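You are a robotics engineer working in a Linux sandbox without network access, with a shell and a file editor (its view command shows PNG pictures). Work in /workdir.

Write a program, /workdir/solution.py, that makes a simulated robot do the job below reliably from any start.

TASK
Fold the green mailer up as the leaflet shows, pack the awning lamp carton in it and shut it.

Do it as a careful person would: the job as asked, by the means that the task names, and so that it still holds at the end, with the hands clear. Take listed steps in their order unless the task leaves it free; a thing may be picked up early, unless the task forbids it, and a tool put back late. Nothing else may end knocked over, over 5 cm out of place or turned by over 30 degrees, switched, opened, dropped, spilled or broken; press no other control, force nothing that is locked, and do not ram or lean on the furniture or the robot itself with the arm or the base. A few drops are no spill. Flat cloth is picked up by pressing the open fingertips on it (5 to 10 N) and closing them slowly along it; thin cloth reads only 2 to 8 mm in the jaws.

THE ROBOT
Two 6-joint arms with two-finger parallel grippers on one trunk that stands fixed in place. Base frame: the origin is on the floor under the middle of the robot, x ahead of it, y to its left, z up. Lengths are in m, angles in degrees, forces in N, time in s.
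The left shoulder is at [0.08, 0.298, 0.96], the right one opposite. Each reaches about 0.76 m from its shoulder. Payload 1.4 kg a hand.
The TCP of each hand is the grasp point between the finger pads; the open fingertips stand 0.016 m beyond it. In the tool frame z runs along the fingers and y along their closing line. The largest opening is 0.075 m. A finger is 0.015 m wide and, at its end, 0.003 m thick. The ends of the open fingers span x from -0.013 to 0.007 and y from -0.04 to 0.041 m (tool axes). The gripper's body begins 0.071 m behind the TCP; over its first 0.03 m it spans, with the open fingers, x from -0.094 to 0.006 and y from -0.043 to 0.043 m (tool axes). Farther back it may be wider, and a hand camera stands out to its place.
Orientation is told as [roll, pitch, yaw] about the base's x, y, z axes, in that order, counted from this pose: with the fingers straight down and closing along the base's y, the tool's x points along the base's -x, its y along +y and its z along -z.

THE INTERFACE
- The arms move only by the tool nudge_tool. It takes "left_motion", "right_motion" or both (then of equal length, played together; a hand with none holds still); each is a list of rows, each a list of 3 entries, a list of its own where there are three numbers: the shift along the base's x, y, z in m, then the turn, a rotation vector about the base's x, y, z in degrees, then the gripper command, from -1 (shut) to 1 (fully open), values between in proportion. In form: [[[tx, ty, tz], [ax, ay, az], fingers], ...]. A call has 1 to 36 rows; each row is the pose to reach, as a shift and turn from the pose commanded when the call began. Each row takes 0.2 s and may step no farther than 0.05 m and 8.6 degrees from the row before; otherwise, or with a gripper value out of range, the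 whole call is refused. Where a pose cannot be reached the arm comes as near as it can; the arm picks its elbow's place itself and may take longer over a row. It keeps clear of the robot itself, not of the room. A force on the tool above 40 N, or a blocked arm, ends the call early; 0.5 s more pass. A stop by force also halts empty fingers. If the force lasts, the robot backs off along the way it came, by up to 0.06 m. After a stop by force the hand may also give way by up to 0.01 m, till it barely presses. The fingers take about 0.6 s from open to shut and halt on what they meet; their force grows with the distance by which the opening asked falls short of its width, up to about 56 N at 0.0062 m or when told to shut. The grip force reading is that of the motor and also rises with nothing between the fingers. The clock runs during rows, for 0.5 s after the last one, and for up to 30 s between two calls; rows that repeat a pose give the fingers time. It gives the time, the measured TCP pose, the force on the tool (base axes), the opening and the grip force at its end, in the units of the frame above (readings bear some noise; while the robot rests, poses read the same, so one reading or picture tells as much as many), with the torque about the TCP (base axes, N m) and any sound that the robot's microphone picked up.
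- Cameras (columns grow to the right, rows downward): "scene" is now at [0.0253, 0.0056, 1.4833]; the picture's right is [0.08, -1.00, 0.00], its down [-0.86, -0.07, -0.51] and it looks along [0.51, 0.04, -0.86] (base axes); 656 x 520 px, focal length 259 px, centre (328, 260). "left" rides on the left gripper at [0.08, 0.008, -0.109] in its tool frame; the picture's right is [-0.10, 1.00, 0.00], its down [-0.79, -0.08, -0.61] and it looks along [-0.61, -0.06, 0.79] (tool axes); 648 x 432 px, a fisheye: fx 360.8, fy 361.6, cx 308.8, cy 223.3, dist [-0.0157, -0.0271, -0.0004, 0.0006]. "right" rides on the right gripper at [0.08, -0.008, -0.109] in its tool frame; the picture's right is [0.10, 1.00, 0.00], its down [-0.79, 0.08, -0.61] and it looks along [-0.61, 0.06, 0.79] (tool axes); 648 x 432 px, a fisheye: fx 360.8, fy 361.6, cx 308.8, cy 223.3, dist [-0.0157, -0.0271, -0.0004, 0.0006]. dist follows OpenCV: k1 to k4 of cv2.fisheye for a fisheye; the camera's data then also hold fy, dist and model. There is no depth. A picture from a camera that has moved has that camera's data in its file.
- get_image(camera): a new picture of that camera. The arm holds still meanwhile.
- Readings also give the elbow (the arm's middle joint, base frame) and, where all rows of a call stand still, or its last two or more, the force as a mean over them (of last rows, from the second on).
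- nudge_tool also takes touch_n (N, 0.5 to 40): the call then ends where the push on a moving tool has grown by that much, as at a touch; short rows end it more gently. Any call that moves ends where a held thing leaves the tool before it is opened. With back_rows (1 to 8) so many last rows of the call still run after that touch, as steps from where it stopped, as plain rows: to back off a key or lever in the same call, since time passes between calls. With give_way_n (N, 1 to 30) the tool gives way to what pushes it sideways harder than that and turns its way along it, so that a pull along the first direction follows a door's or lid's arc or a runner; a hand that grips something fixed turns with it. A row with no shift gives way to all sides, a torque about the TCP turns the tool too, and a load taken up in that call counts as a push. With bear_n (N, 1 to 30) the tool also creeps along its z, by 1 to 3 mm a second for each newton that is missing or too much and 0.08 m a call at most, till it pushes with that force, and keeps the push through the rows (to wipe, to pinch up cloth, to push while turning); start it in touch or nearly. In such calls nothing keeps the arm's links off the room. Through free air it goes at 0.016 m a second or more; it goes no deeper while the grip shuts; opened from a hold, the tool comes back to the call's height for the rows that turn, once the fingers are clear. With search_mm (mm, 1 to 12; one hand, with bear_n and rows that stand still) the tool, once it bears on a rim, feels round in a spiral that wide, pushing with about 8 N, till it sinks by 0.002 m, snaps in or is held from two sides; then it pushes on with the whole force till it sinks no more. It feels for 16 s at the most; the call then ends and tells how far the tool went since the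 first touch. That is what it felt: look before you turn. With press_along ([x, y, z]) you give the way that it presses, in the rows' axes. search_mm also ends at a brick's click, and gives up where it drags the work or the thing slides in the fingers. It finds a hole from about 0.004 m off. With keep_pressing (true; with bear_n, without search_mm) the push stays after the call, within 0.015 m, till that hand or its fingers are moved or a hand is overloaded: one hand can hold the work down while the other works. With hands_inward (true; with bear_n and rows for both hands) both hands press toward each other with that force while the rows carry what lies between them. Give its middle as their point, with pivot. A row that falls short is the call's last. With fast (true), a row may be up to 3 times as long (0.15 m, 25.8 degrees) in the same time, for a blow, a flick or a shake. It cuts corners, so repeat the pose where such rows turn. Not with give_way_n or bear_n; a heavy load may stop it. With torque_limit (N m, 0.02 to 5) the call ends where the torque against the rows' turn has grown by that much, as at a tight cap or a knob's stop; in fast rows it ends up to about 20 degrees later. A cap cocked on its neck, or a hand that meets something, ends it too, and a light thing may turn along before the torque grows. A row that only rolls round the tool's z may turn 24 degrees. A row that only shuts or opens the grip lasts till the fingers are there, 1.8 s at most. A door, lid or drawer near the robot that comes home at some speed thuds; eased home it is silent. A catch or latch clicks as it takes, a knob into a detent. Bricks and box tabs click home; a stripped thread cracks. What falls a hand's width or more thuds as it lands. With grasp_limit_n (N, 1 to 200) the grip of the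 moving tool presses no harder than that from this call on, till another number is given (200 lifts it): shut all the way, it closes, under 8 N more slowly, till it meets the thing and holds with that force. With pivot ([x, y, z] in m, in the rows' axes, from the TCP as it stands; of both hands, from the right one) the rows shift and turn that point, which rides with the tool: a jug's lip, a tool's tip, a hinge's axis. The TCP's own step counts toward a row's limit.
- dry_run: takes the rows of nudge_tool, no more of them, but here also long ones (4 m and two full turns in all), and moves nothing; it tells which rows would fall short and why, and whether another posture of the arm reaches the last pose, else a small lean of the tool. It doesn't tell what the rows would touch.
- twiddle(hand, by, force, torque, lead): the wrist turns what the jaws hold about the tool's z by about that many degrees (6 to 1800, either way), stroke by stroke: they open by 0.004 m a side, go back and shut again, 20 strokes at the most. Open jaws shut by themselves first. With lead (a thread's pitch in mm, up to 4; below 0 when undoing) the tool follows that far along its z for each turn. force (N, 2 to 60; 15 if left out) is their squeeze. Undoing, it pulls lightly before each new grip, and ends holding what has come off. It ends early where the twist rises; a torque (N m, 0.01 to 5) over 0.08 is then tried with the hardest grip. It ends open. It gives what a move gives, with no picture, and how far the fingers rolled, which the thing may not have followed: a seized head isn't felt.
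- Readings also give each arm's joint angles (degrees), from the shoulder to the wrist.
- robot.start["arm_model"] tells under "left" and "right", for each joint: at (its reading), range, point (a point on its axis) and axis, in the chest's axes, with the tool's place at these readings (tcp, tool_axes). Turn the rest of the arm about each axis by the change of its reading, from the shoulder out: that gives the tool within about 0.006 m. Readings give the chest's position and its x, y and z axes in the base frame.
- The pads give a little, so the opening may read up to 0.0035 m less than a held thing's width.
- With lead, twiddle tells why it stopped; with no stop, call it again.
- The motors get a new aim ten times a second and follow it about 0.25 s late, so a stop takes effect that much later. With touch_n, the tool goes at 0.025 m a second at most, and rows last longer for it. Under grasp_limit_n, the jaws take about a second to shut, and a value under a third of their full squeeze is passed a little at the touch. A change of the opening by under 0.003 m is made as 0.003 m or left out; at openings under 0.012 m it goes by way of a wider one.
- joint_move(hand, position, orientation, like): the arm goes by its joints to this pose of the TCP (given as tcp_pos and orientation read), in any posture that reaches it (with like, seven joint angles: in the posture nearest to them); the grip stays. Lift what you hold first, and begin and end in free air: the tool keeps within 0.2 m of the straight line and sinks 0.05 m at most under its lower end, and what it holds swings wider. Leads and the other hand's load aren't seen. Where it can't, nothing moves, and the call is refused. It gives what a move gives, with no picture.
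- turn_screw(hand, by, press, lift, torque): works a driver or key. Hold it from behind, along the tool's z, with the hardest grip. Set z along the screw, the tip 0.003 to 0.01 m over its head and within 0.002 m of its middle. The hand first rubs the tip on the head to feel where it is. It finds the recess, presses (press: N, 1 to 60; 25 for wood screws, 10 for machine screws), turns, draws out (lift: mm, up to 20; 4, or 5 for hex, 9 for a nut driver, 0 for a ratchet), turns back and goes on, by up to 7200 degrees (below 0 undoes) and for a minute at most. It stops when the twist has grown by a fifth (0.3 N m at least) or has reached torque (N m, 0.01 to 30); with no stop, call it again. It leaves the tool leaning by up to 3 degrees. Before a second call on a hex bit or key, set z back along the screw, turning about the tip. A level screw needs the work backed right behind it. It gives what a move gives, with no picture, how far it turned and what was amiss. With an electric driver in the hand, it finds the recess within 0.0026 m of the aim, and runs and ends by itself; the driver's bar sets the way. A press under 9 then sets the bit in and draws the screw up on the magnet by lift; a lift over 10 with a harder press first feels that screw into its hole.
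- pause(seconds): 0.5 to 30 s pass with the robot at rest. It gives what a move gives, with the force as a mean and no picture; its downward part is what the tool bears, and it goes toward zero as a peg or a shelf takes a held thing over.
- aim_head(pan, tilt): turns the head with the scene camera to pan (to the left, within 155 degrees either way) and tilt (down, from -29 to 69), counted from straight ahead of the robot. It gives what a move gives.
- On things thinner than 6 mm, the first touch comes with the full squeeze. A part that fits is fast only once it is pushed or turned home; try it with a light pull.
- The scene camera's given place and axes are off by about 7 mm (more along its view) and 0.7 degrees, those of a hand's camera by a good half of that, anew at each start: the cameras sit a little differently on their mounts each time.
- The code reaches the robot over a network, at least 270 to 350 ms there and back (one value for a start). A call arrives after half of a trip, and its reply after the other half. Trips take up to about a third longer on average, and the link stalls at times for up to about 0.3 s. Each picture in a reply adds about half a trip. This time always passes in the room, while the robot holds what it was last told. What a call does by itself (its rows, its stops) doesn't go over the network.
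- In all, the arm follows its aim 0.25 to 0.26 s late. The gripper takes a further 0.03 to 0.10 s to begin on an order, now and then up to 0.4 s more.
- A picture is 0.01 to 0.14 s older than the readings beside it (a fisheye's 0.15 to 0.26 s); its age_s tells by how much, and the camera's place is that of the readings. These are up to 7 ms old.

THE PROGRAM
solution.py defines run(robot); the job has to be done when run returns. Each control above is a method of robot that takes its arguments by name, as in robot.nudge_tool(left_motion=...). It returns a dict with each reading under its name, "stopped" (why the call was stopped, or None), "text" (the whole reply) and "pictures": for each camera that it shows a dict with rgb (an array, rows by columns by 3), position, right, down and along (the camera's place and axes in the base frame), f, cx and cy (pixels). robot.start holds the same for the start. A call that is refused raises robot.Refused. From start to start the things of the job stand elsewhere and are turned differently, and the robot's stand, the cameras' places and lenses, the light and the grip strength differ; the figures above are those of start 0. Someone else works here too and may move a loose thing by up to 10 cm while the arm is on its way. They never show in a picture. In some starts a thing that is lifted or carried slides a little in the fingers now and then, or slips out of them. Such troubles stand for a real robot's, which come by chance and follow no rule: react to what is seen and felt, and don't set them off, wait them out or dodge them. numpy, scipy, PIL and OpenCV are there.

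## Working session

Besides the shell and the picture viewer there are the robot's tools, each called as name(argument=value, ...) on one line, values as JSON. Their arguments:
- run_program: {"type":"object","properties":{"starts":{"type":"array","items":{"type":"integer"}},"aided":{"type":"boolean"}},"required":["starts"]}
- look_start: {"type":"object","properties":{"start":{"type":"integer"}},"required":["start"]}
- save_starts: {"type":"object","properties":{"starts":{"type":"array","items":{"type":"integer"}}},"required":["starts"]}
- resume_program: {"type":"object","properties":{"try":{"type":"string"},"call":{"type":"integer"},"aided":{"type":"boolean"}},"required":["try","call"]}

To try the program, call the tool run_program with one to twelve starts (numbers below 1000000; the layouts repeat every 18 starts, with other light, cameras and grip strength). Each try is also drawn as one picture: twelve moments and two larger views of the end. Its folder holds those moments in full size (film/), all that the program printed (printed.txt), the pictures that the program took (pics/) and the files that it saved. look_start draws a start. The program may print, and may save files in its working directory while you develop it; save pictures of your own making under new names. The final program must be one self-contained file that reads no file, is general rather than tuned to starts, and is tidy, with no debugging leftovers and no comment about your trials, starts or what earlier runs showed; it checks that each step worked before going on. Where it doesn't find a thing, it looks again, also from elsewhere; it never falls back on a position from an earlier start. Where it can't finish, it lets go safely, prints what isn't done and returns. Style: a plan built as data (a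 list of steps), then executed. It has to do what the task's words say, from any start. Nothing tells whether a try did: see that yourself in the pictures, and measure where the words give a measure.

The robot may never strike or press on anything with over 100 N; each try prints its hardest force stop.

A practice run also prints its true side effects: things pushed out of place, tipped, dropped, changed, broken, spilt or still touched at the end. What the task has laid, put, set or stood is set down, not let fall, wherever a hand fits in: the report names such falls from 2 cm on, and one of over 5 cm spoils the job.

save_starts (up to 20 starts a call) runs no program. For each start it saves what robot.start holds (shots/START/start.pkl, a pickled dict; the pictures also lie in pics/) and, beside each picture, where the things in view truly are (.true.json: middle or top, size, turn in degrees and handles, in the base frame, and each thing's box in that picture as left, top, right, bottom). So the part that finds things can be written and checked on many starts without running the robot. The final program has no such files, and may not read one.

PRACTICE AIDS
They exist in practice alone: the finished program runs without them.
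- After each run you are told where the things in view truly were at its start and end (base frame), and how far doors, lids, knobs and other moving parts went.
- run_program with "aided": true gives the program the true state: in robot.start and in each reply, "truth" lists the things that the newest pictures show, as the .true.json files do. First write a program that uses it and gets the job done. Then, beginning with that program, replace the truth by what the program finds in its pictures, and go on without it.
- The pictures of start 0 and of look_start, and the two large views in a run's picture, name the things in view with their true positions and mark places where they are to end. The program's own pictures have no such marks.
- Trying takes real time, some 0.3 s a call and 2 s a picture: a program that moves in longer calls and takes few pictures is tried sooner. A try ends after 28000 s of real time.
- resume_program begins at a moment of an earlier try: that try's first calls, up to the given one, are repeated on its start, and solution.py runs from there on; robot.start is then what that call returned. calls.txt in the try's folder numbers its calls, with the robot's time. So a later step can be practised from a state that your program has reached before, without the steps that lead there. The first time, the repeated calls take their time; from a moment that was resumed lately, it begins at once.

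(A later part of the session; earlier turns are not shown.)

```bash
cd /workdir; cat exp/steps.py
```

```text
def crease(name, angles={}):
    """A panel's crease in the mailer's frame: a point on it, and its direction."""
    parent, point, axis, _ = PANELS[name]
    M = fold(angles)[parent]
    return apply(M, vec(*point, CARD / 2)), M[:3, :3] @ vec(*axis, 0)


def steps(a, b, size):
    return np.linspace(a, b, int(np.ceil(abs(b - a) / size)) + 1)[1:]


def along(w, distance):
    return w.but(shift=distance * w.T[:3, 2])


def slack(w):
    return w.but(push=(0, 0, 0), twist=(0, 0, 0))


def place_at(x, y, yaw):
    return pose(rz(np.radians(yaw)), (x, y, 0.74))


def rim_planes(outline):
    corners = cv2.convexHull(np.float32(outline))[:, 0].astype(float)
    edges = np.roll(corners, -1, 0) - corners
    normals = edges[:, ::-1] * (1, -1) / np.linalg.norm(edges, axis=1, keepdims=True)
    return normals, np.sum(normals * corners, 1)


RIMS = {name: rim_planes(panel[3]) for name, panel in PANELS.items()}


def beside(name, points):
    """How far outside a panel's rim points of the flat blank lie; below 0 on the panel."""
    return (points[:, :2] @ RIMS[name][0].T - RIMS[name][1]).max(1)


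def card_clearance(placed, points):
    """How far points lie from the nearest panel."""
    local = {name: apply(inverse(M), points) for name, M in placed.items()}
    return np.min([np.hypot(np.maximum(beside(name, p), 0), p[:, 2] - CARD / 2) for name, p in local.items()], 0) - CARD / 2


def postures_of(job, arm, w):
    """The joint angles that an arm truly has at a way, and those that it is told."""
    q = solve(arm.side, job.box @ w.T)[0]
    return q, q - arm.offset + arm.strain(q, w.carried(job.box))


def room(job, arm, w, placed=None, whole=False, partner=None):
    """How much room an arm has at a way: to its joints' limits, the robot's body, the table, the other arm and the card."""
    other, turning = job.other(arm), solve(arm.side, job.box @ w.T)[1]
    q, told = postures_of(job, arm, w)
    centres, as_told = balls(arm.side, q, w.opening), balls(arm.side, told, w.opening)
    theirs = postures_of(job, other, partner) if partner else (other.joints + other.offset, other.aim)
    radius = BALL_RADIUS - (0 if whole else WORKING)
    found = [0.15 * min(turning, (told - JOINT_LOW).min(), (JOINT_HIGH - told).min(), 1.35 - abs(q[4])), body_clearance(arm.side, as_told),
             0.05 * (min(q[2], told[2]) + np.pi / 2 - FOREARM_BEND - 0.25),
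             (centres[:, 2] - radius - job.box[2, 3]).min(),
             *[arm_clearance(a, balls(other.side, b, (partner or other).opening)) for a, b in zip((centres, as_told), theirs)]]
    if placed:
        found.append((card_clearance(placed, apply(inverse(job.box), centres)) - radius).min())
    return min(found)


def best_of(options, rooms_of, need=0.012):
    """The first option that leaves room enough everywhere, else the one that leaves most."""
    best, most = None, -np.inf
    for k, option in enumerate(options):
        least = np.inf
        for free in rooms_of(option):
            least = min(least, free)
            if least <= most:
                break
        if least > most:
            best, most, index = option, least, k
        if most >= need:
            break
    if index or most < need: print('   option', index, 'of', len(options), round(most, 3))
    return best


def first_with_room(job, arm, options, make, need=0.012):
    """`make` gives an option's ways, each with the crease angles that have changed by then."""
    return best_of(options, lambda o: (room(job, arm, w, fold({**job.angle, **angles})) for w, angles in make(o)), need)


def by_joints(job, arm, a, b):
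    """Ways from one way to another with the tool's place going straight and the wrist's joints turning evenly."""
    qa, qb = (solve(arm.side, job.box @ w.T)[0] for w in (a, b))
    count = int(max(gap(a.T, b.T)[0] / 0.045, np.abs(qb - qa).max() / 0.135)) + 1
    return [Way(pose(job.box[:3, :3].T @ forward(arm.side, qa + t * (qb - qa))[:3, :3], a.toward(b, t).T[:3, 3]),
                a.toward(b, t).opening) for t in np.arange(1, count + 1) / count]


def travel(job, arm, goal):
    """Takes the hand through free air, by the shortest of some detours that keeps it clear of everything."""
    if goal.opening < arm.opening - 0.01:
        job.go(arm, slack(job.now(arm)).but(opening=goal.opening), grip=200)
    here, placed = slack(job.now(arm)), fold(job.angle)

    def lifted(w, height, shift):
        return w.but(shift=UP * max(0, height - w.T[2, 3]) + shift)

    shifts = [vec(0, 0, 0), -0.05 * AWAY, 0.07 * arm.out - 0.03 * AWAY, 0.04 * AWAY]
    routes = [[here, lifted(here, h, a), lifted(goal, h, b), goal] for h in (0.08, 0.12, 0.16, 0.2, 0.25) for a in shifts for b in shifts]
    routes.sort(key=lambda r: sum(gap(a.T, b.T)[0] for a, b in zip(r, r[1:])))
    ends = [(w.T[:3, 3], room(job, arm, w, placed, True)) for w in (here, goal)]
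    best, most = None, -np.inf
    for route in routes:
        path, spare = [w for a, b in zip(route, route[1:]) for w in by_joints(job, arm, a, b)], 0.0
        for w in path:
            need = min([0.025] + [free - 0.002 + 0.15 * np.linalg.norm(w.T[:3, 3] - p) for p, free in ends])
            spare = min(spare, room(job, arm, w, placed, True) - need)
            if spare <= most:
                break
        if spare > most:
            best, most = path, spare
        if most == 0:
            break
    if most < 0 or min(f for _, f in ends) < 0.005: print('   travel spare', round(most, 3), [round(f, 3) for _, f in ends])
    job.go(arm, *best, step=0.047, degrees=8.2)


def park(job, arm):
    job.refresh()
    travel(job, arm, way(vec(0.3, -0.46 * MIRROR[arm.side], 0.95), leaning(vec(-1, 0, 0), 0, vec(-1, 0, 0)), OPEN).carried(inverse(job.box)))


def pry_way(name, option, z, lean, push=(0, 0, 0), opening=OPEN, inward=0.0):
    """The open hand over a flat panel, one fingertip just short of its crease and the other just beyond its end."""
    root, out, length, camera = STARTS[name]
    a = np.radians(option[1])
    return way(root + (length + 0.006 - OPEN + inward) * out + (z + 0.006 * abs(np.sin(a))) * UP, leaning(out, lean, camera) @ ry(-a), opening, -out, push=push)


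def pry_option(job, arm, name):
    return first_with_room(job, arm, [(tilt, slant) for tilt in (38, 33) for slant in range(0, 41, 4)], lambda o: [
        (pry_way(name, o, z, lean, -f * UP), {}) for z, lean, f in ((0.06, 3, 0), (0, 3, 0), (0, 3, 11), (0, -o[0], 11), (0.04, -o[0], 0))])


def pry(job, arm, name, again=3):
    """Starts a flat panel: one finger holds its root down, the other lifts its end by friction."""
    job.refresh()
    _, out, length, _ = STARTS[name]
    stiff = name == "front"
    option, variant = pry_option(job, arm, name), 1 if stiff else job.memo.get('variant', 0)

    def at(*args, **more):
        return pry_way(name, option, *args, **more)

    def tilted(leans, push, inward):
        return [at(CARD + 0.0025 * np.sin(np.radians(max(0, -a))), a, push, length, inward).but(opening=0) for a in leans]

    level = 3.0
    travel(job, arm, at(0.05, level))
    job.look(arm)
    job.go(arm, at(0.022, level), step=0.02)
    job.look(arm)
    force = min(PP['press'] if stiff else 11, *(0.054 / give(job, arm, at(0, a), UP) for a in (level, -option[0])))
    press = -force * UP
    for _ in range(2):
        if job.go(arm, at(0.009, level), *[at(CARD, level, t * press) for t in (0, 0.2, 0.45, 0.7, 1, 1)], step=0.0035, must=False):
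            break
    job.show('landed')
    if variant == 0:
        job.go(arm, *[at(CARD, a, press, length - 0.003, 0.003) for a in (1.2, 1.2, 0.6, 0.6)], grip=200)
        caught = job.go(arm, *tilted([0, -1.5, -4], press, 0.005), grip=round(0.42 * force, 1), must=False)
    else:
        caught = job.go(arm, *tilted([*np.arange(level, -2, -0.4), -2.8, -4], press, 0.003), grip=round(0.42 * force, 1), must=False)
    job.show('caught')
    if caught and arm.opening > 0.6 * length:
        job.go(arm, *tilted(np.linspace(-4, -option[0], 11), press - stiff * PP['push'] * out, 0.004), grip=round(0.42 * force + stiff * PP['more'], 1), must=False)
    print('   press', round(force, 1), option, variant)
    job.show('tilted')
    here = job.now(arm).but(opening=OPEN)
    here = here.but(shift=(OPEN - arm.opening + 0.004) / 2 * np.sign(here.T[:3, 1] @ out) * here.T[:3, 1])
    job.go(arm, here.but(push=0.5 * here.push * UP), slack(here).but(shift=0.005 * UP), slack(here).but(shift=0.04 * UP), at(0.07, -10), grip=200)
    job.show('pried')
    job.refresh()
    if job.angle[name] < 8 and again:
        job.memo['variant'] = 1 - variant
        return pry(job, arm, name, again - 1)
    job.expect(job.angle[name] > 8, 'pry')


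# Where a flat panel is started: a point on its crease, the way to its end, its length, and the camera's side.
STARTS = {"front": (vec(-0.035, -HALF_V, 0), -AWAY, 0.0629, -RIGHT),
          **{f"{side} inner": (s * INNER_U * RIGHT, s * RIGHT, 0.061, -AWAY) for side, s in MIRROR.items()},
          **{f"{side} back ear": (vec(s * EAR_U, 0.093, 0), s * RIGHT, 0.0624, -AWAY) for side, s in MIRROR.items()},
          **{f"{side} wing": (vec(s * WING_U, 0.208, 0), s * RIGHT, 0.0542, -AWAY) for side, s in MIRROR.items()}}


def holding(job, arm, spot, posture, force, against=(0, 0, 0)):
    """Shut fingers that press on the floor, no harder than the joints bear.
    A posture is the wrist's bearing (from the robot's side outward), its lean, and the camera's bearing."""
    toward, camera = (np.sin(a) * arm.out - np.cos(a) * AWAY for a in np.radians((posture[0], posture[2])))
    w = way(spot + 0.004 * UP, leaning(toward, posture[1], camera), 0, push=vec(*against) - UP)
    return w.but(push=w.push * min(force, 0.15 / np.abs(arm.strain(solve(arm.side, job.box @ w.T)[0], w.carried(job.box))).max()))


def bear_down(job, arm, w, pace=0.025):
    """Lands and presses; the height at which the hand has come to rest tells how far to command it."""
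    job.go(arm, slack(w).but(shift=0.016 * UP, pace=pace), slack(w).but(pace=GENTLE), *[w.but(push=f * w.push * UP) for f in (0.05, 0.15, 0.3, 0.45, 0.6)])
    for shares in ((0.7, 0.8, 0.9), (1,)):
        w = w.but(shift=(inverse(job.box) @ arm.measured() - w.T)[:3, 3] * UP)
        job.go(arm, *[w.but(push=f * w.push) for f in shares])
    arm.holding = arm.wanted()
    job.show('holds')


def hold(job, arm, spot, postures, force=10):
    """Presses the floor down with the fingertips."""
    job.refresh()
    w = first_with_room(job, arm, [holding(job, arm, spot, p, force) for p in postures], lambda w: [(w, {}), (slack(w).but(shift=0.08 * UP), {})])
    travel(job, arm, slack(w).but(shift=0.07 * UP))
    job.look(arm)
    bear_down(job, arm, w)


def let_go(job, arm):
    arm.holding = None
    here = job.now(arm)
    free = slack(here)
    top = first_with_room(job, arm, [free.but(shift=h * UP + d * (arm.out - AWAY)) for h in (0.12, 0.09, 0.06) for d in (0, 0.02)], lambda w: [(w, {})])
    job.go(arm, here.but(push=0.5 * here.push), free, free.but(shift=0.03 * UP), top)


def spring(name, angle, start=0.0):
    """The moment with which a crease resists when it is folded on from where it rested."""
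    length = {"front": 0.3, "back": 0.34, "lid": 0.28, "flap": 0.26, "ear": 0.058, "outer": 0.133, "top": 0.127, "wing": 0.12, "inner": 0.127}
    sense = np.sign(angle - start)
    bent = sense * angle - max(sense * start, 0.59 * (sense * angle - 15))
    return sense * STIFFNESS * length[name.split()[-1]] * np.radians(bent + min(5, bent))


STIFFNESS = 1.0
FINGER_PROFILE = np.array([(-0.07, -0.094, 0.027), (-0.055, -0.075, 0.025), (-0.033, -0.045, 0.016), (-0.0111, -0.026, 0.0073), (0.016, -0.0076, 0.0025)])
SHUT_FINGERS = np.array([(x, side * np.interp(z, *FINGER_PROFILE[:, [0, 2]].T), z - TIP) for z in np.linspace(-0.07, 0.016, 44)
                         for x in np.linspace(np.interp(z, *FINGER_PROFILE[:, :2].T), 0.006, 9) for side in (-1, 1)]
                        + [(x, y, z - TIP) for x in np.linspace(-0.094, 0.006, 6) for y in (-0.043, 0.043) for z in (-0.071, -0.08, -0.09)])


def behind(names, angles, point, R, sense=1):
    """Where the tip of shut fingers is when they touch panels from outside, as near to a point of the first as can be."""
    placed = fold(angles)
    tip, normal = apply(placed[names[0]], point), sense * placed[names[0]][:3, 2]
    sunk = 0.0
    for name in names:
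        points = apply(inverse(placed[name]), tip + SHUT_FINGERS @ R.T)
        sunk = max([sunk, *CARD / 2 + sense * (points[beside(name, points) < 0, 2] - CARD / 2)])
    return tip - sunk * normal, normal


def fold_along(job, arm, at, stages, fine, most=2.8, gain=1.0):
    """Follows a course in stages; `at` gives a loaded way and the direction in which it advances.
    Where the hand trails, the card is stiffer than thought, and it pushes harder."""

    def scaled(x):
        w, onward = at(x)
        return w.but(push=w.push + (gain - 1) * (w.push @ onward) * onward)

    for a, b in zip(stages, stages[1:]):
        ways = list(map(scaled, steps(a, b, fine)))
        for _ in range(3):
            if not job.go(arm, *ways, step=0.015, must=False):
                job.show('cut short')
                return
            goal, onward = at(b)
            short, force = (goal.T - inverse(job.box) @ arm.measured())[:3, 3] @ onward, goal.push @ onward
            J = onward @ job.box[:3, :3].T @ jacobian(arm.side, arm.joints + arm.offset)[:3]
            missing = short / (J / JOINT_STIFFNESS @ J)
            job.show('stage'); print('      to', round(b), 'short', round(short * 1e3, 1), 'model', round(force, 1), 'gain', round(gain, 2), 'missing', round(missing, 1), 'dq', np.degrees(arm.aim - arm.joints).round(), job.reply[arm.side + '_wrist_force'])
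            gain = np.clip(gain + np.clip(missing, -2, 2) * force / (force ** 2 + 6), 0.8, most)
            if short < 0.008 or gain >= most:
                break
            ways = [job.now(arm).toward(scaled(b), 0.5), scaled(b)]


def rock(job, arm, degrees=14):
    """Presses the raised lid down a little, so that the blank rocks on its back crease and the front comes off the table."""

    def at(spot, R, sunk):
        angles = {**job.angle, "back": job.angle["back"] - sunk}
        return way(behind(["lid"], angles, vec(*spot, CARD), R, -1)[0], R, 0)

    options = [((u * MIRROR[arm.side], v), leaning(toward, lean, toward)) for v in (0.17, 0.15) for u in (0.05, 0.03) for lean in (25, 35, 45)
               for toward in (unit(arm.out - AWAY), unit(0.5 * arm.out - AWAY))]
    option = options[first_with_room(job, arm, range(len(options)), lambda k: [
        (at(*options[k], sunk), {"back": job.angle["back"] - max(0, sunk)}) for sunk in (-25, 0, degrees)])]
    travel(job, arm, at(*option, -25))
    job.look(arm)
    job.go(arm, *[at(*option, sunk) for sunk in steps(-25, degrees, 4)], step=0.008)
    job.show('rocked')
    return [at(*option, sunk) for sunk in steps(degrees, -20, 4)]


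class Sweep:
    """The course of shut fingers that fold a panel from behind. They touch at `near`, or toward `far` while the table
    is in the way, and turn from the first of two postures to the last."""

    def __init__(self, job, names, near, far, start, to, postures):
        self.angle, self.names, self.near, self.far = dict(job.angle), names, vec(*near, 0), vec(*far, 0)
        self.start, self.to, self.postures = start, to, [pose(R) for R in postures]
        M = self.placed(start)[names[0]]
        outward = M[:3, :3] @ unit(self.far - self.near)
        self.flat = M[2, 2] > 0.8
        self.aside = unit(outward * (1, 1, 0)) if self.flat else unit(0.6 * outward - M[:3, 2] * (1, 1, 0))

    def angles(self, angle):
        return {**self.angle, self.names[0]: angle}

    def placed(self, angle):
        return fold(self.angles(angle))

    def end(self, angle):
        return apply(self.placed(angle)[self.names[-1]], self.far)

    def at(self, angle, loaded=True):
        R = blend(self.postures[0], self.postures[-1], max(0, angle - self.start) / (self.to - self.start))[:3, :3]
        lowest = 0.005 + (0.85 * (self.end(min(angle, 60)) - self.end(self.start))[2] if angle < 90 and self.flat else 0)
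        for t in np.linspace(0, 1, 25):
            tip, normal = behind(self.names, self.angles(angle), self.near + t * (self.far - self.near), R)
            if tip[2] >= lowest:
                break
        on_edge = np.clip(normal @ R[:, 2] / -0.3, 0, 1)
        toward = unit(normal - 0.65 * on_edge * (normal @ R[:, 2]) * R[:, 2])
        pivot, axis = crease(self.names[0], self.angle)
        lever = max(np.cross(tip + on_edge * (self.end(angle) - tip) - pivot, toward) @ axis, 0.03)
        moment = spring(self.names[0], angle, self.angle[self.names[0]])
        return way(np.maximum(tip, (-1, -1, 0.004)), R, 0, push=loaded * toward * moment / lever)

    def samples(self):
        return [(self.at(a), self.angles(a)) for a in np.linspace(self.to, self.start, 5)]

    def follow(self, job, arm, approach, wait=0):
        job.go(arm, *approach, *map(self.at, steps(self.start, self.start + 20, 7)), step=0.015)
        job.show('started')
        fold_along(job, arm, lambda a: (self.at(a), unit(self.at(a).push)), [self.start + 20, *np.arange(self.to, self.start + 40, -35)[::-1]], 7)
        job.show('swept')
        if wait:
            job.note(job.robot.pause(seconds=wait))
        rest = rest_after(self.to) - 10
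        free = self.at(rest, False)
        job.go(arm, *[self.at(a, False) for a in steps(self.to, rest, 25)], along(free, -0.03).but(shift=0.01 * UP), along(free, -0.04).but(shift=0.06 * UP), step=0.02)
        job.show('left')


def sweep(job, arm, name, near, far, postures, to, also=(), wait=0):
    """Shut fingers get behind a panel and fold it."""
    job.refresh()
    course = first_with_room(job, arm, [Sweep(job, (name, *also), near, far, job.angle[name], to, np.reshape(R, (-1, 3, 3))) for R in postures], lambda c: [
        *c.samples(), *[(c.at(c.start).but(shift=0.018 * c.aside + h * UP), {}) for h in (0, 0.05)]])
    under, aside = course.at(course.start, False), course.aside
    travel(job, arm, under.but(shift=0.018 * aside + 0.05 * UP))
    job.look(arm)
    approach = [under.but(shift=a * aside + b * UP, pace=c) for a, b, c in ((0.018, 0.015, STEADY), (0.013, 0.003, GENTLE), (0, 0, 0.006))]
    course.follow(job, arm, slip_under(under, aside) if course.flat else approach, wait)


def raise_front(job, arm, to=136, start=33):
    """While the other hand rocks the blank backward, the fingers get under the front wall; then the other hand
    presses the floor down, and they fold the wall over."""
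    job.refresh()
    helper, s = job.other(arm), MIRROR[arm.side]

    def course_of(u, lean, first, last):
        return Sweep(job, ["front"], (s * u, -0.119), (s * u, -0.1285), start, to,
                     [leaning(-AWAY, a, arm.out) @ ry(-np.radians(g)) for a, g in ((lean, first), (30, last))])

    def entry(c):
        R = c.postures[0][:3, :3]
        tips = [behind(c.names, c.angles(20), c.far + d * AWAY, R)[0] for d in np.arange(0, 0.06, 0.001)]
        return way(min(tips, key=lambda tip: abs((tip + SHUT_FINGERS @ R.T)[:, 2].min() - 0.001)) + 0.009 * AWAY, R, 0)

    def rooms_of(option):
        c, press = option
        yield from (room(job, helper, press, c.placed(a), partner=c.at(to)) for a in (to, 110, 90, 75, 60))
        yield from (room(job, arm, w, fold(angles), partner=press) for w, angles in c.samples())
        yield from (room(job, arm, entry(c).but(shift=-0.024 * AWAY + h * UP), partner=press) for h in (0.01, 0.05))

    course, press = best_of([(course_of(u, lean, *slants), holding(job, helper, vec(s * (u - 0.008), 0.014, 0), posture, 21, -0.15 * AWAY))
                             for lean in (29, 22, 15) for u in (0.03, 0.0) for slants in ((20, 42), (28, 50), (15, 35))
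                             for posture in ((80, 30, 60), (90, 35, 90), (70, 35, 70), (90, 44, 90), (80, 25, 40))], rooms_of, 0.015)
    under = entry(course)
    travel(job, arm, under.but(shift=-0.02 * AWAY + 0.07 * UP))
    job.look(arm)
    job.go(arm, under.but(shift=-0.027 * AWAY + 0.045 * UP))
    back_up = rock(job, helper)
    job.go(arm, under.but(shift=-0.024 * AWAY + 0.012 * UP), under.but(shift=0.006 * UP, pace=0.008), under.but(shift=-0.001 * UP, pace=GENTLE),
           *[under.but(shift=-0.001 * UP, push=t * (2.5 * AWAY - 4 * UP)) for t in (0.3, 0.7, 1)], step=0.015)
    job.show('under')
    job.go(helper, *back_up, step=0.008)
    job.box = job.box @ pose(p=((inverse(job.box) @ arm.measured() - under.T)[1, 3] + 0.009) * AWAY)
    travel(job, helper, slack(press).but(shift=0.07 * UP))
    bear_down(job, helper, press, 0.008)
    print('   box error', ((inverse(job.box) @ job.true_box)[:2, 3] * 1e3).round(1))
    course.follow(job, arm, [job.now(arm).toward(course.at(start), t) for t in (0.3, 0.6, 1)], 30)
    job.go(helper, helper.holding.carried(inverse(job.box)).but(push=-14 * UP))
    helper.holding = helper.wanted()


def slanted(R, slants):
    return [R @ ry(-np.radians(a)) for a in slants]


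# The course of a roll: all three creases together, the outer wall, the hand's lean, its push inward and down.
ROLL = np.array([(100, 30, 55, 0.3, 0), (140, 55, 55, 0.5, 0), (158, 72, 48, 1.2, 0.3), (178, 91, 30, 2.2, 0.8),
                 (205, 91, 18, 1, 1.8), (235, 91, 0, 0, 2), (270, 91, 0, 0, 2)])


def roll(job, arm, stay, v=-0.012):
    """One finger rolls the inner wall over the ears and down while the other raises the outer wall; then they squeeze it home."""
    job.refresh()
    names = outer, top, inner = [f"{arm.side} {n}" for n in ("outer", "top", "inner")]
    s, first = MIRROR[arm.side], vec(*(job.angle[n] for n in names))
    start = first.sum()

    def course(turned):
        return [np.interp(turned, ROLL[:, 0], column) for column in ROLL.T[1:]]

    def angles(turned):
        rise, done = course(turned)[0], min(1, (turned - start) / max(20, 150 - start))
        return dict(zip(names, (1 - done) * first * turned / start + done * vec(rise, (turned - rise) / 2, (turned - rise) / 2)))

    def at(turned, slant, loaded=True):
        _, lean, inward, down = course(turned)
        R, placed = leaning(arm.out, lean, -AWAY) @ ry(-np.radians(slant)), fold(angles(turned))
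        tip = behind([inner], angles(turned), vec(s * (INNER_U + 0.044), v, 0), R)[0]
        across = R[:, 1] * np.sign(R[:, 1] @ arm.out)
        to_wall = -apply(inverse(placed[outer]), tip)[2] / min(-1e-3, placed[outer][:3, 2] @ across)
        opening = np.interp(turned, (145, 165), (OPEN, min(OPEN, to_wall)))
        return way(tip, R, opening, -arm.out, push=-loaded * (inward * arm.out + down * UP))

    slant = first_with_room(job, arm, range(6, 35, 4), lambda g: [(at(start, g).but(shift=0.02 * arm.out), {})] + [
        (at(a, g), angles(a)) for a in (140, 160, 200, 235, 270)])
    beside_it = at(start, slant, False).but(shift=0.02 * arm.out)
    travel(job, arm, beside_it.but(shift=0.02 * arm.out + 0.03 * UP))
    job.look(arm)
    job.go(arm, beside_it, *[at(a, slant) for a in steps(start, 180, 7)], step=0.015, grip=20)
    job.show('over')
    job.go(arm, *[at(a, slant) for a in steps(180, 225, 6)], step=0.015)
    job.show('half')
    job.go(arm, *[at(a, slant) for a in steps(225, 270, 6)], *[at(270, slant).but(opening=0)] * 3, step=0.015)
    job.show('squeezed')
    if arm.opening < 0.035:
        job.go(arm, *[at(270, slant, False).but(opening=0)] * 3, grip=200)
        job.show('hard')
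    job.expect(0.004 < arm.opening < 0.015, 'roll')
    if not stay:
        unpinch(job, arm)


def slip_under(under, aside):
    """Ways by which shut fingers come down beside a raised edge and slide under it along the table."""
    low = under.but(shift=-0.002 * UP)
    return [under.but(shift=0.018 * aside + 0.015 * UP, pace=STEADY), low.but(shift=0.015 * aside, pace=GENTLE),
            low.but(shift=0.015 * aside, push=-1.5 * UP), low.but(push=-UP - aside, pace=0.005)]


def unpinch(job, arm):
    arm.holding = None
    here = slack(job.now(arm))
    job.go(arm, here, here.but(opening=0.03), here.but(opening=0.03), along(here, -0.06).but(opening=0.03, shift=0.02 * UP), grip=200)
    job.show('let go')


def give(job, arm, w, direction):
    """How far the soft joints let the tool yield for each newton from a direction."""
    J = jacobian(arm.side, solve(arm.side, job.box @ w.T)[0])[:3]
    return np.linalg.norm((J / JOINT_STIFFNESS) @ J.T @ job.box[:3, :3] @ direction)


def relax(job, arm):
    """Takes the sideways strain out of an arm."""
    here = job.now(arm)
    job.go(arm, here.but(shift=(inverse(job.box) @ arm.measured() - here.T)[:3, 3] * (0.8, 0.8, 0)), step=0.01)


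def rest_after(angle):
    return 0.59 * max(0, angle - 15)


def stand_by(job, arm):
    """Lifts a hand and takes it aside, out of the other's way."""
    job.refresh()
    if arm.holding:
        let_go(job, arm)
    travel(job, arm, way(0.24 * arm.out - 0.04 * AWAY + 0.15 * UP, leaning(arm.out - AWAY, 25, 0.3 * arm.out - AWAY), OPEN))


def pinching(name, angles, slant, opening=0.0, deep=0.024, aside=0.0):
    """A hand whose jaws have a side panel's end between them; with slant the wrist lies toward the robot."""
    root, out, length, camera = STARTS[name]
    M = fold(angles)[name]
    return way(apply(M, root + (length - deep) * out + aside * AWAY + CARD / 2 * UP), M[:3, :3] @ aim(-out, camera) @ ry(-np.radians(slant)), opening)


def pinch(job, arm, around, low=False):
    """Takes a panel between the jaws; one that lies low is scooped up."""
    around = around.but(opening=0.056 if low else 0.036)
    aside = unit(-around.T[:3, 2] * (1, 1, 0)) if low else -around.T[:3, 2]
    travel(job, arm, around.but(shift=0.03 * aside + 0.04 * UP if low else 0.07 * aside))
    job.look(arm)
    if low:
        lowest = around.T[2, 3] + TIP * around.T[2, 2] - 0.03 * abs(around.T[2, 1]) - 0.007 * abs(around.T[2, 0])
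        around = around.but(shift=(0.002 - lowest) * UP)
        job.go(arm, *slip_under(around, aside))
    else:
        job.go(arm, along(around, -0.04), around, step=0.02)
    job.go(arm, *[around.but(opening=0)] * 3, grip=200)
    job.show('pinched')
    job.expect(0.0005 < arm.opening < 0.006, 'pinch')
    job.refresh()


def drag(job, arm, name, goal):
    """Takes a started panel and draws the flat blank to a place by it."""
    job.refresh()
    moved = inverse(job.box) @ goal
    angle, slant = first_with_room(job, arm, [(a, g) for g in range(0, 41, 5) for a in (45, 52, 60)], lambda o: [
        (pinching(name, {**job.angle, name: o[0]}, o[1], 0.056).but(shift=h * UP).carried(M), {}) for h in (0, 0.04) for M in (np.eye(4), moved)])
    pinch(job, arm, pinching(name, {**job.angle, name: angle}, slant), True)
    shift_to(job, arm, goal)
    here, out = slack(job.now(arm)).but(opening=0.05), STARTS[name][1]
    job.go(arm, here, here.but(shift=0.025 * out + 0.015 * UP), here.but(shift=0.03 * out + 0.04 * UP))
    job.show('let go')


def shift_to(job, arm, goal):
    for _ in range(3):
        job.refresh()
        if gap(job.box, goal)[0] < 0.008 and gap(job.box, goal)[1] < 0.035:
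            break
        job.go(arm, job.now(arm).carried(inverse(job.box) @ goal), step=0.02)
        job.show('dragged')
    job.refresh()


def ear_hold(name, angles, slant, opening, deep=0.0):
    """A hand about a back ear, its fingers slanting from the ear's length toward the wall's top."""
    M, s = fold(angles)[name], MIRROR[name.split()[0]]
    a = np.radians(slant)
    R = M[:3, :3] @ aim(vec(-s * np.cos(a), -np.sin(a), 0), vec(s * np.sin(a), -np.cos(a), 0))
    return way(apply(M, vec(s * (EAR_U + 0.04), HALF_V + 0.03, CARD / 2)) + (0.008 + deep) * R[:, 2], R, opening)


def raise_back(job, arm, stay, wait=0, goal=None):
    """Pinches a back ear and turns the back wall up by it; to stay, presses the ear down on the floor."""
    job.refresh()
    name, start = arm.side + " back ear", dict(job.angle)

    def angles(t, option):
        return {**start, "back": (1 - t) * start["back"] + t * option[0], name: start[name] + min(1, 2 * t) * (option[1] - start[name])}

    def at(t, option, loaded=True):
        moment = spring("back", angles(t, option)["back"], start["back"])
        w = ear_hold(name, angles(t, option), option[2], 0)
        press = -loaded * stay * min(1, 4 * t) * (0.25 + 0.75 * t ** 6) * min(STAND, 0.055 / give(job, arm, w, UP)) * UP
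        return w.but(push=press, twist=loaded * RIGHT * moment * (1 - stay * t ** 6) + np.cross(-0.05 * arm.out, press))

    options = [(wall, ear, slant) for wall in ((90,) if stay else (91, 84, 77, 70, 60, 50)) for ear in ((min(start[name], 88), 80, 72) if stay else (90, 60, 35)) for slant in (range(48, 23, -4) if stay else range(56, -9, -8))]
    option = first_with_room(job, arm, options, lambda o: [
        (along(at(0, o), -0.06).but(opening=0.04), {}), (at(0, o).but(opening=0.04), {}), (at(1, o), angles(1, o))], need=0.008 if stay else 0.012)
    print('   stroke', option)
    pinch(job, arm, at(0, option, False))
    path = [at(t, option) for t in steps(0, 1, 0.05)]
    job.go(arm, *path, path[-1], step=0.015)
    job.show('stands')
    arm.holding = arm.wanted() if stay else None
    if not stay:
        if wait:
            job.note(job.robot.pause(seconds=wait))
        rest = max(0, (rest_after(option[0]) * (1 + wait / 240) - start["back"]) / (option[0] - start["back"]))
        job.go(arm, *[at(t, option, False) for t in steps(1, rest, 0.15)], step=0.015)
        unpinch(job, arm)


STAND = 16
PP = dict(press=14, push=3.5, more=2.6)
PP.update({k[1:]: v for k, v in SIM.P.items() if k[0] == '_'} if SIM else {})
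```

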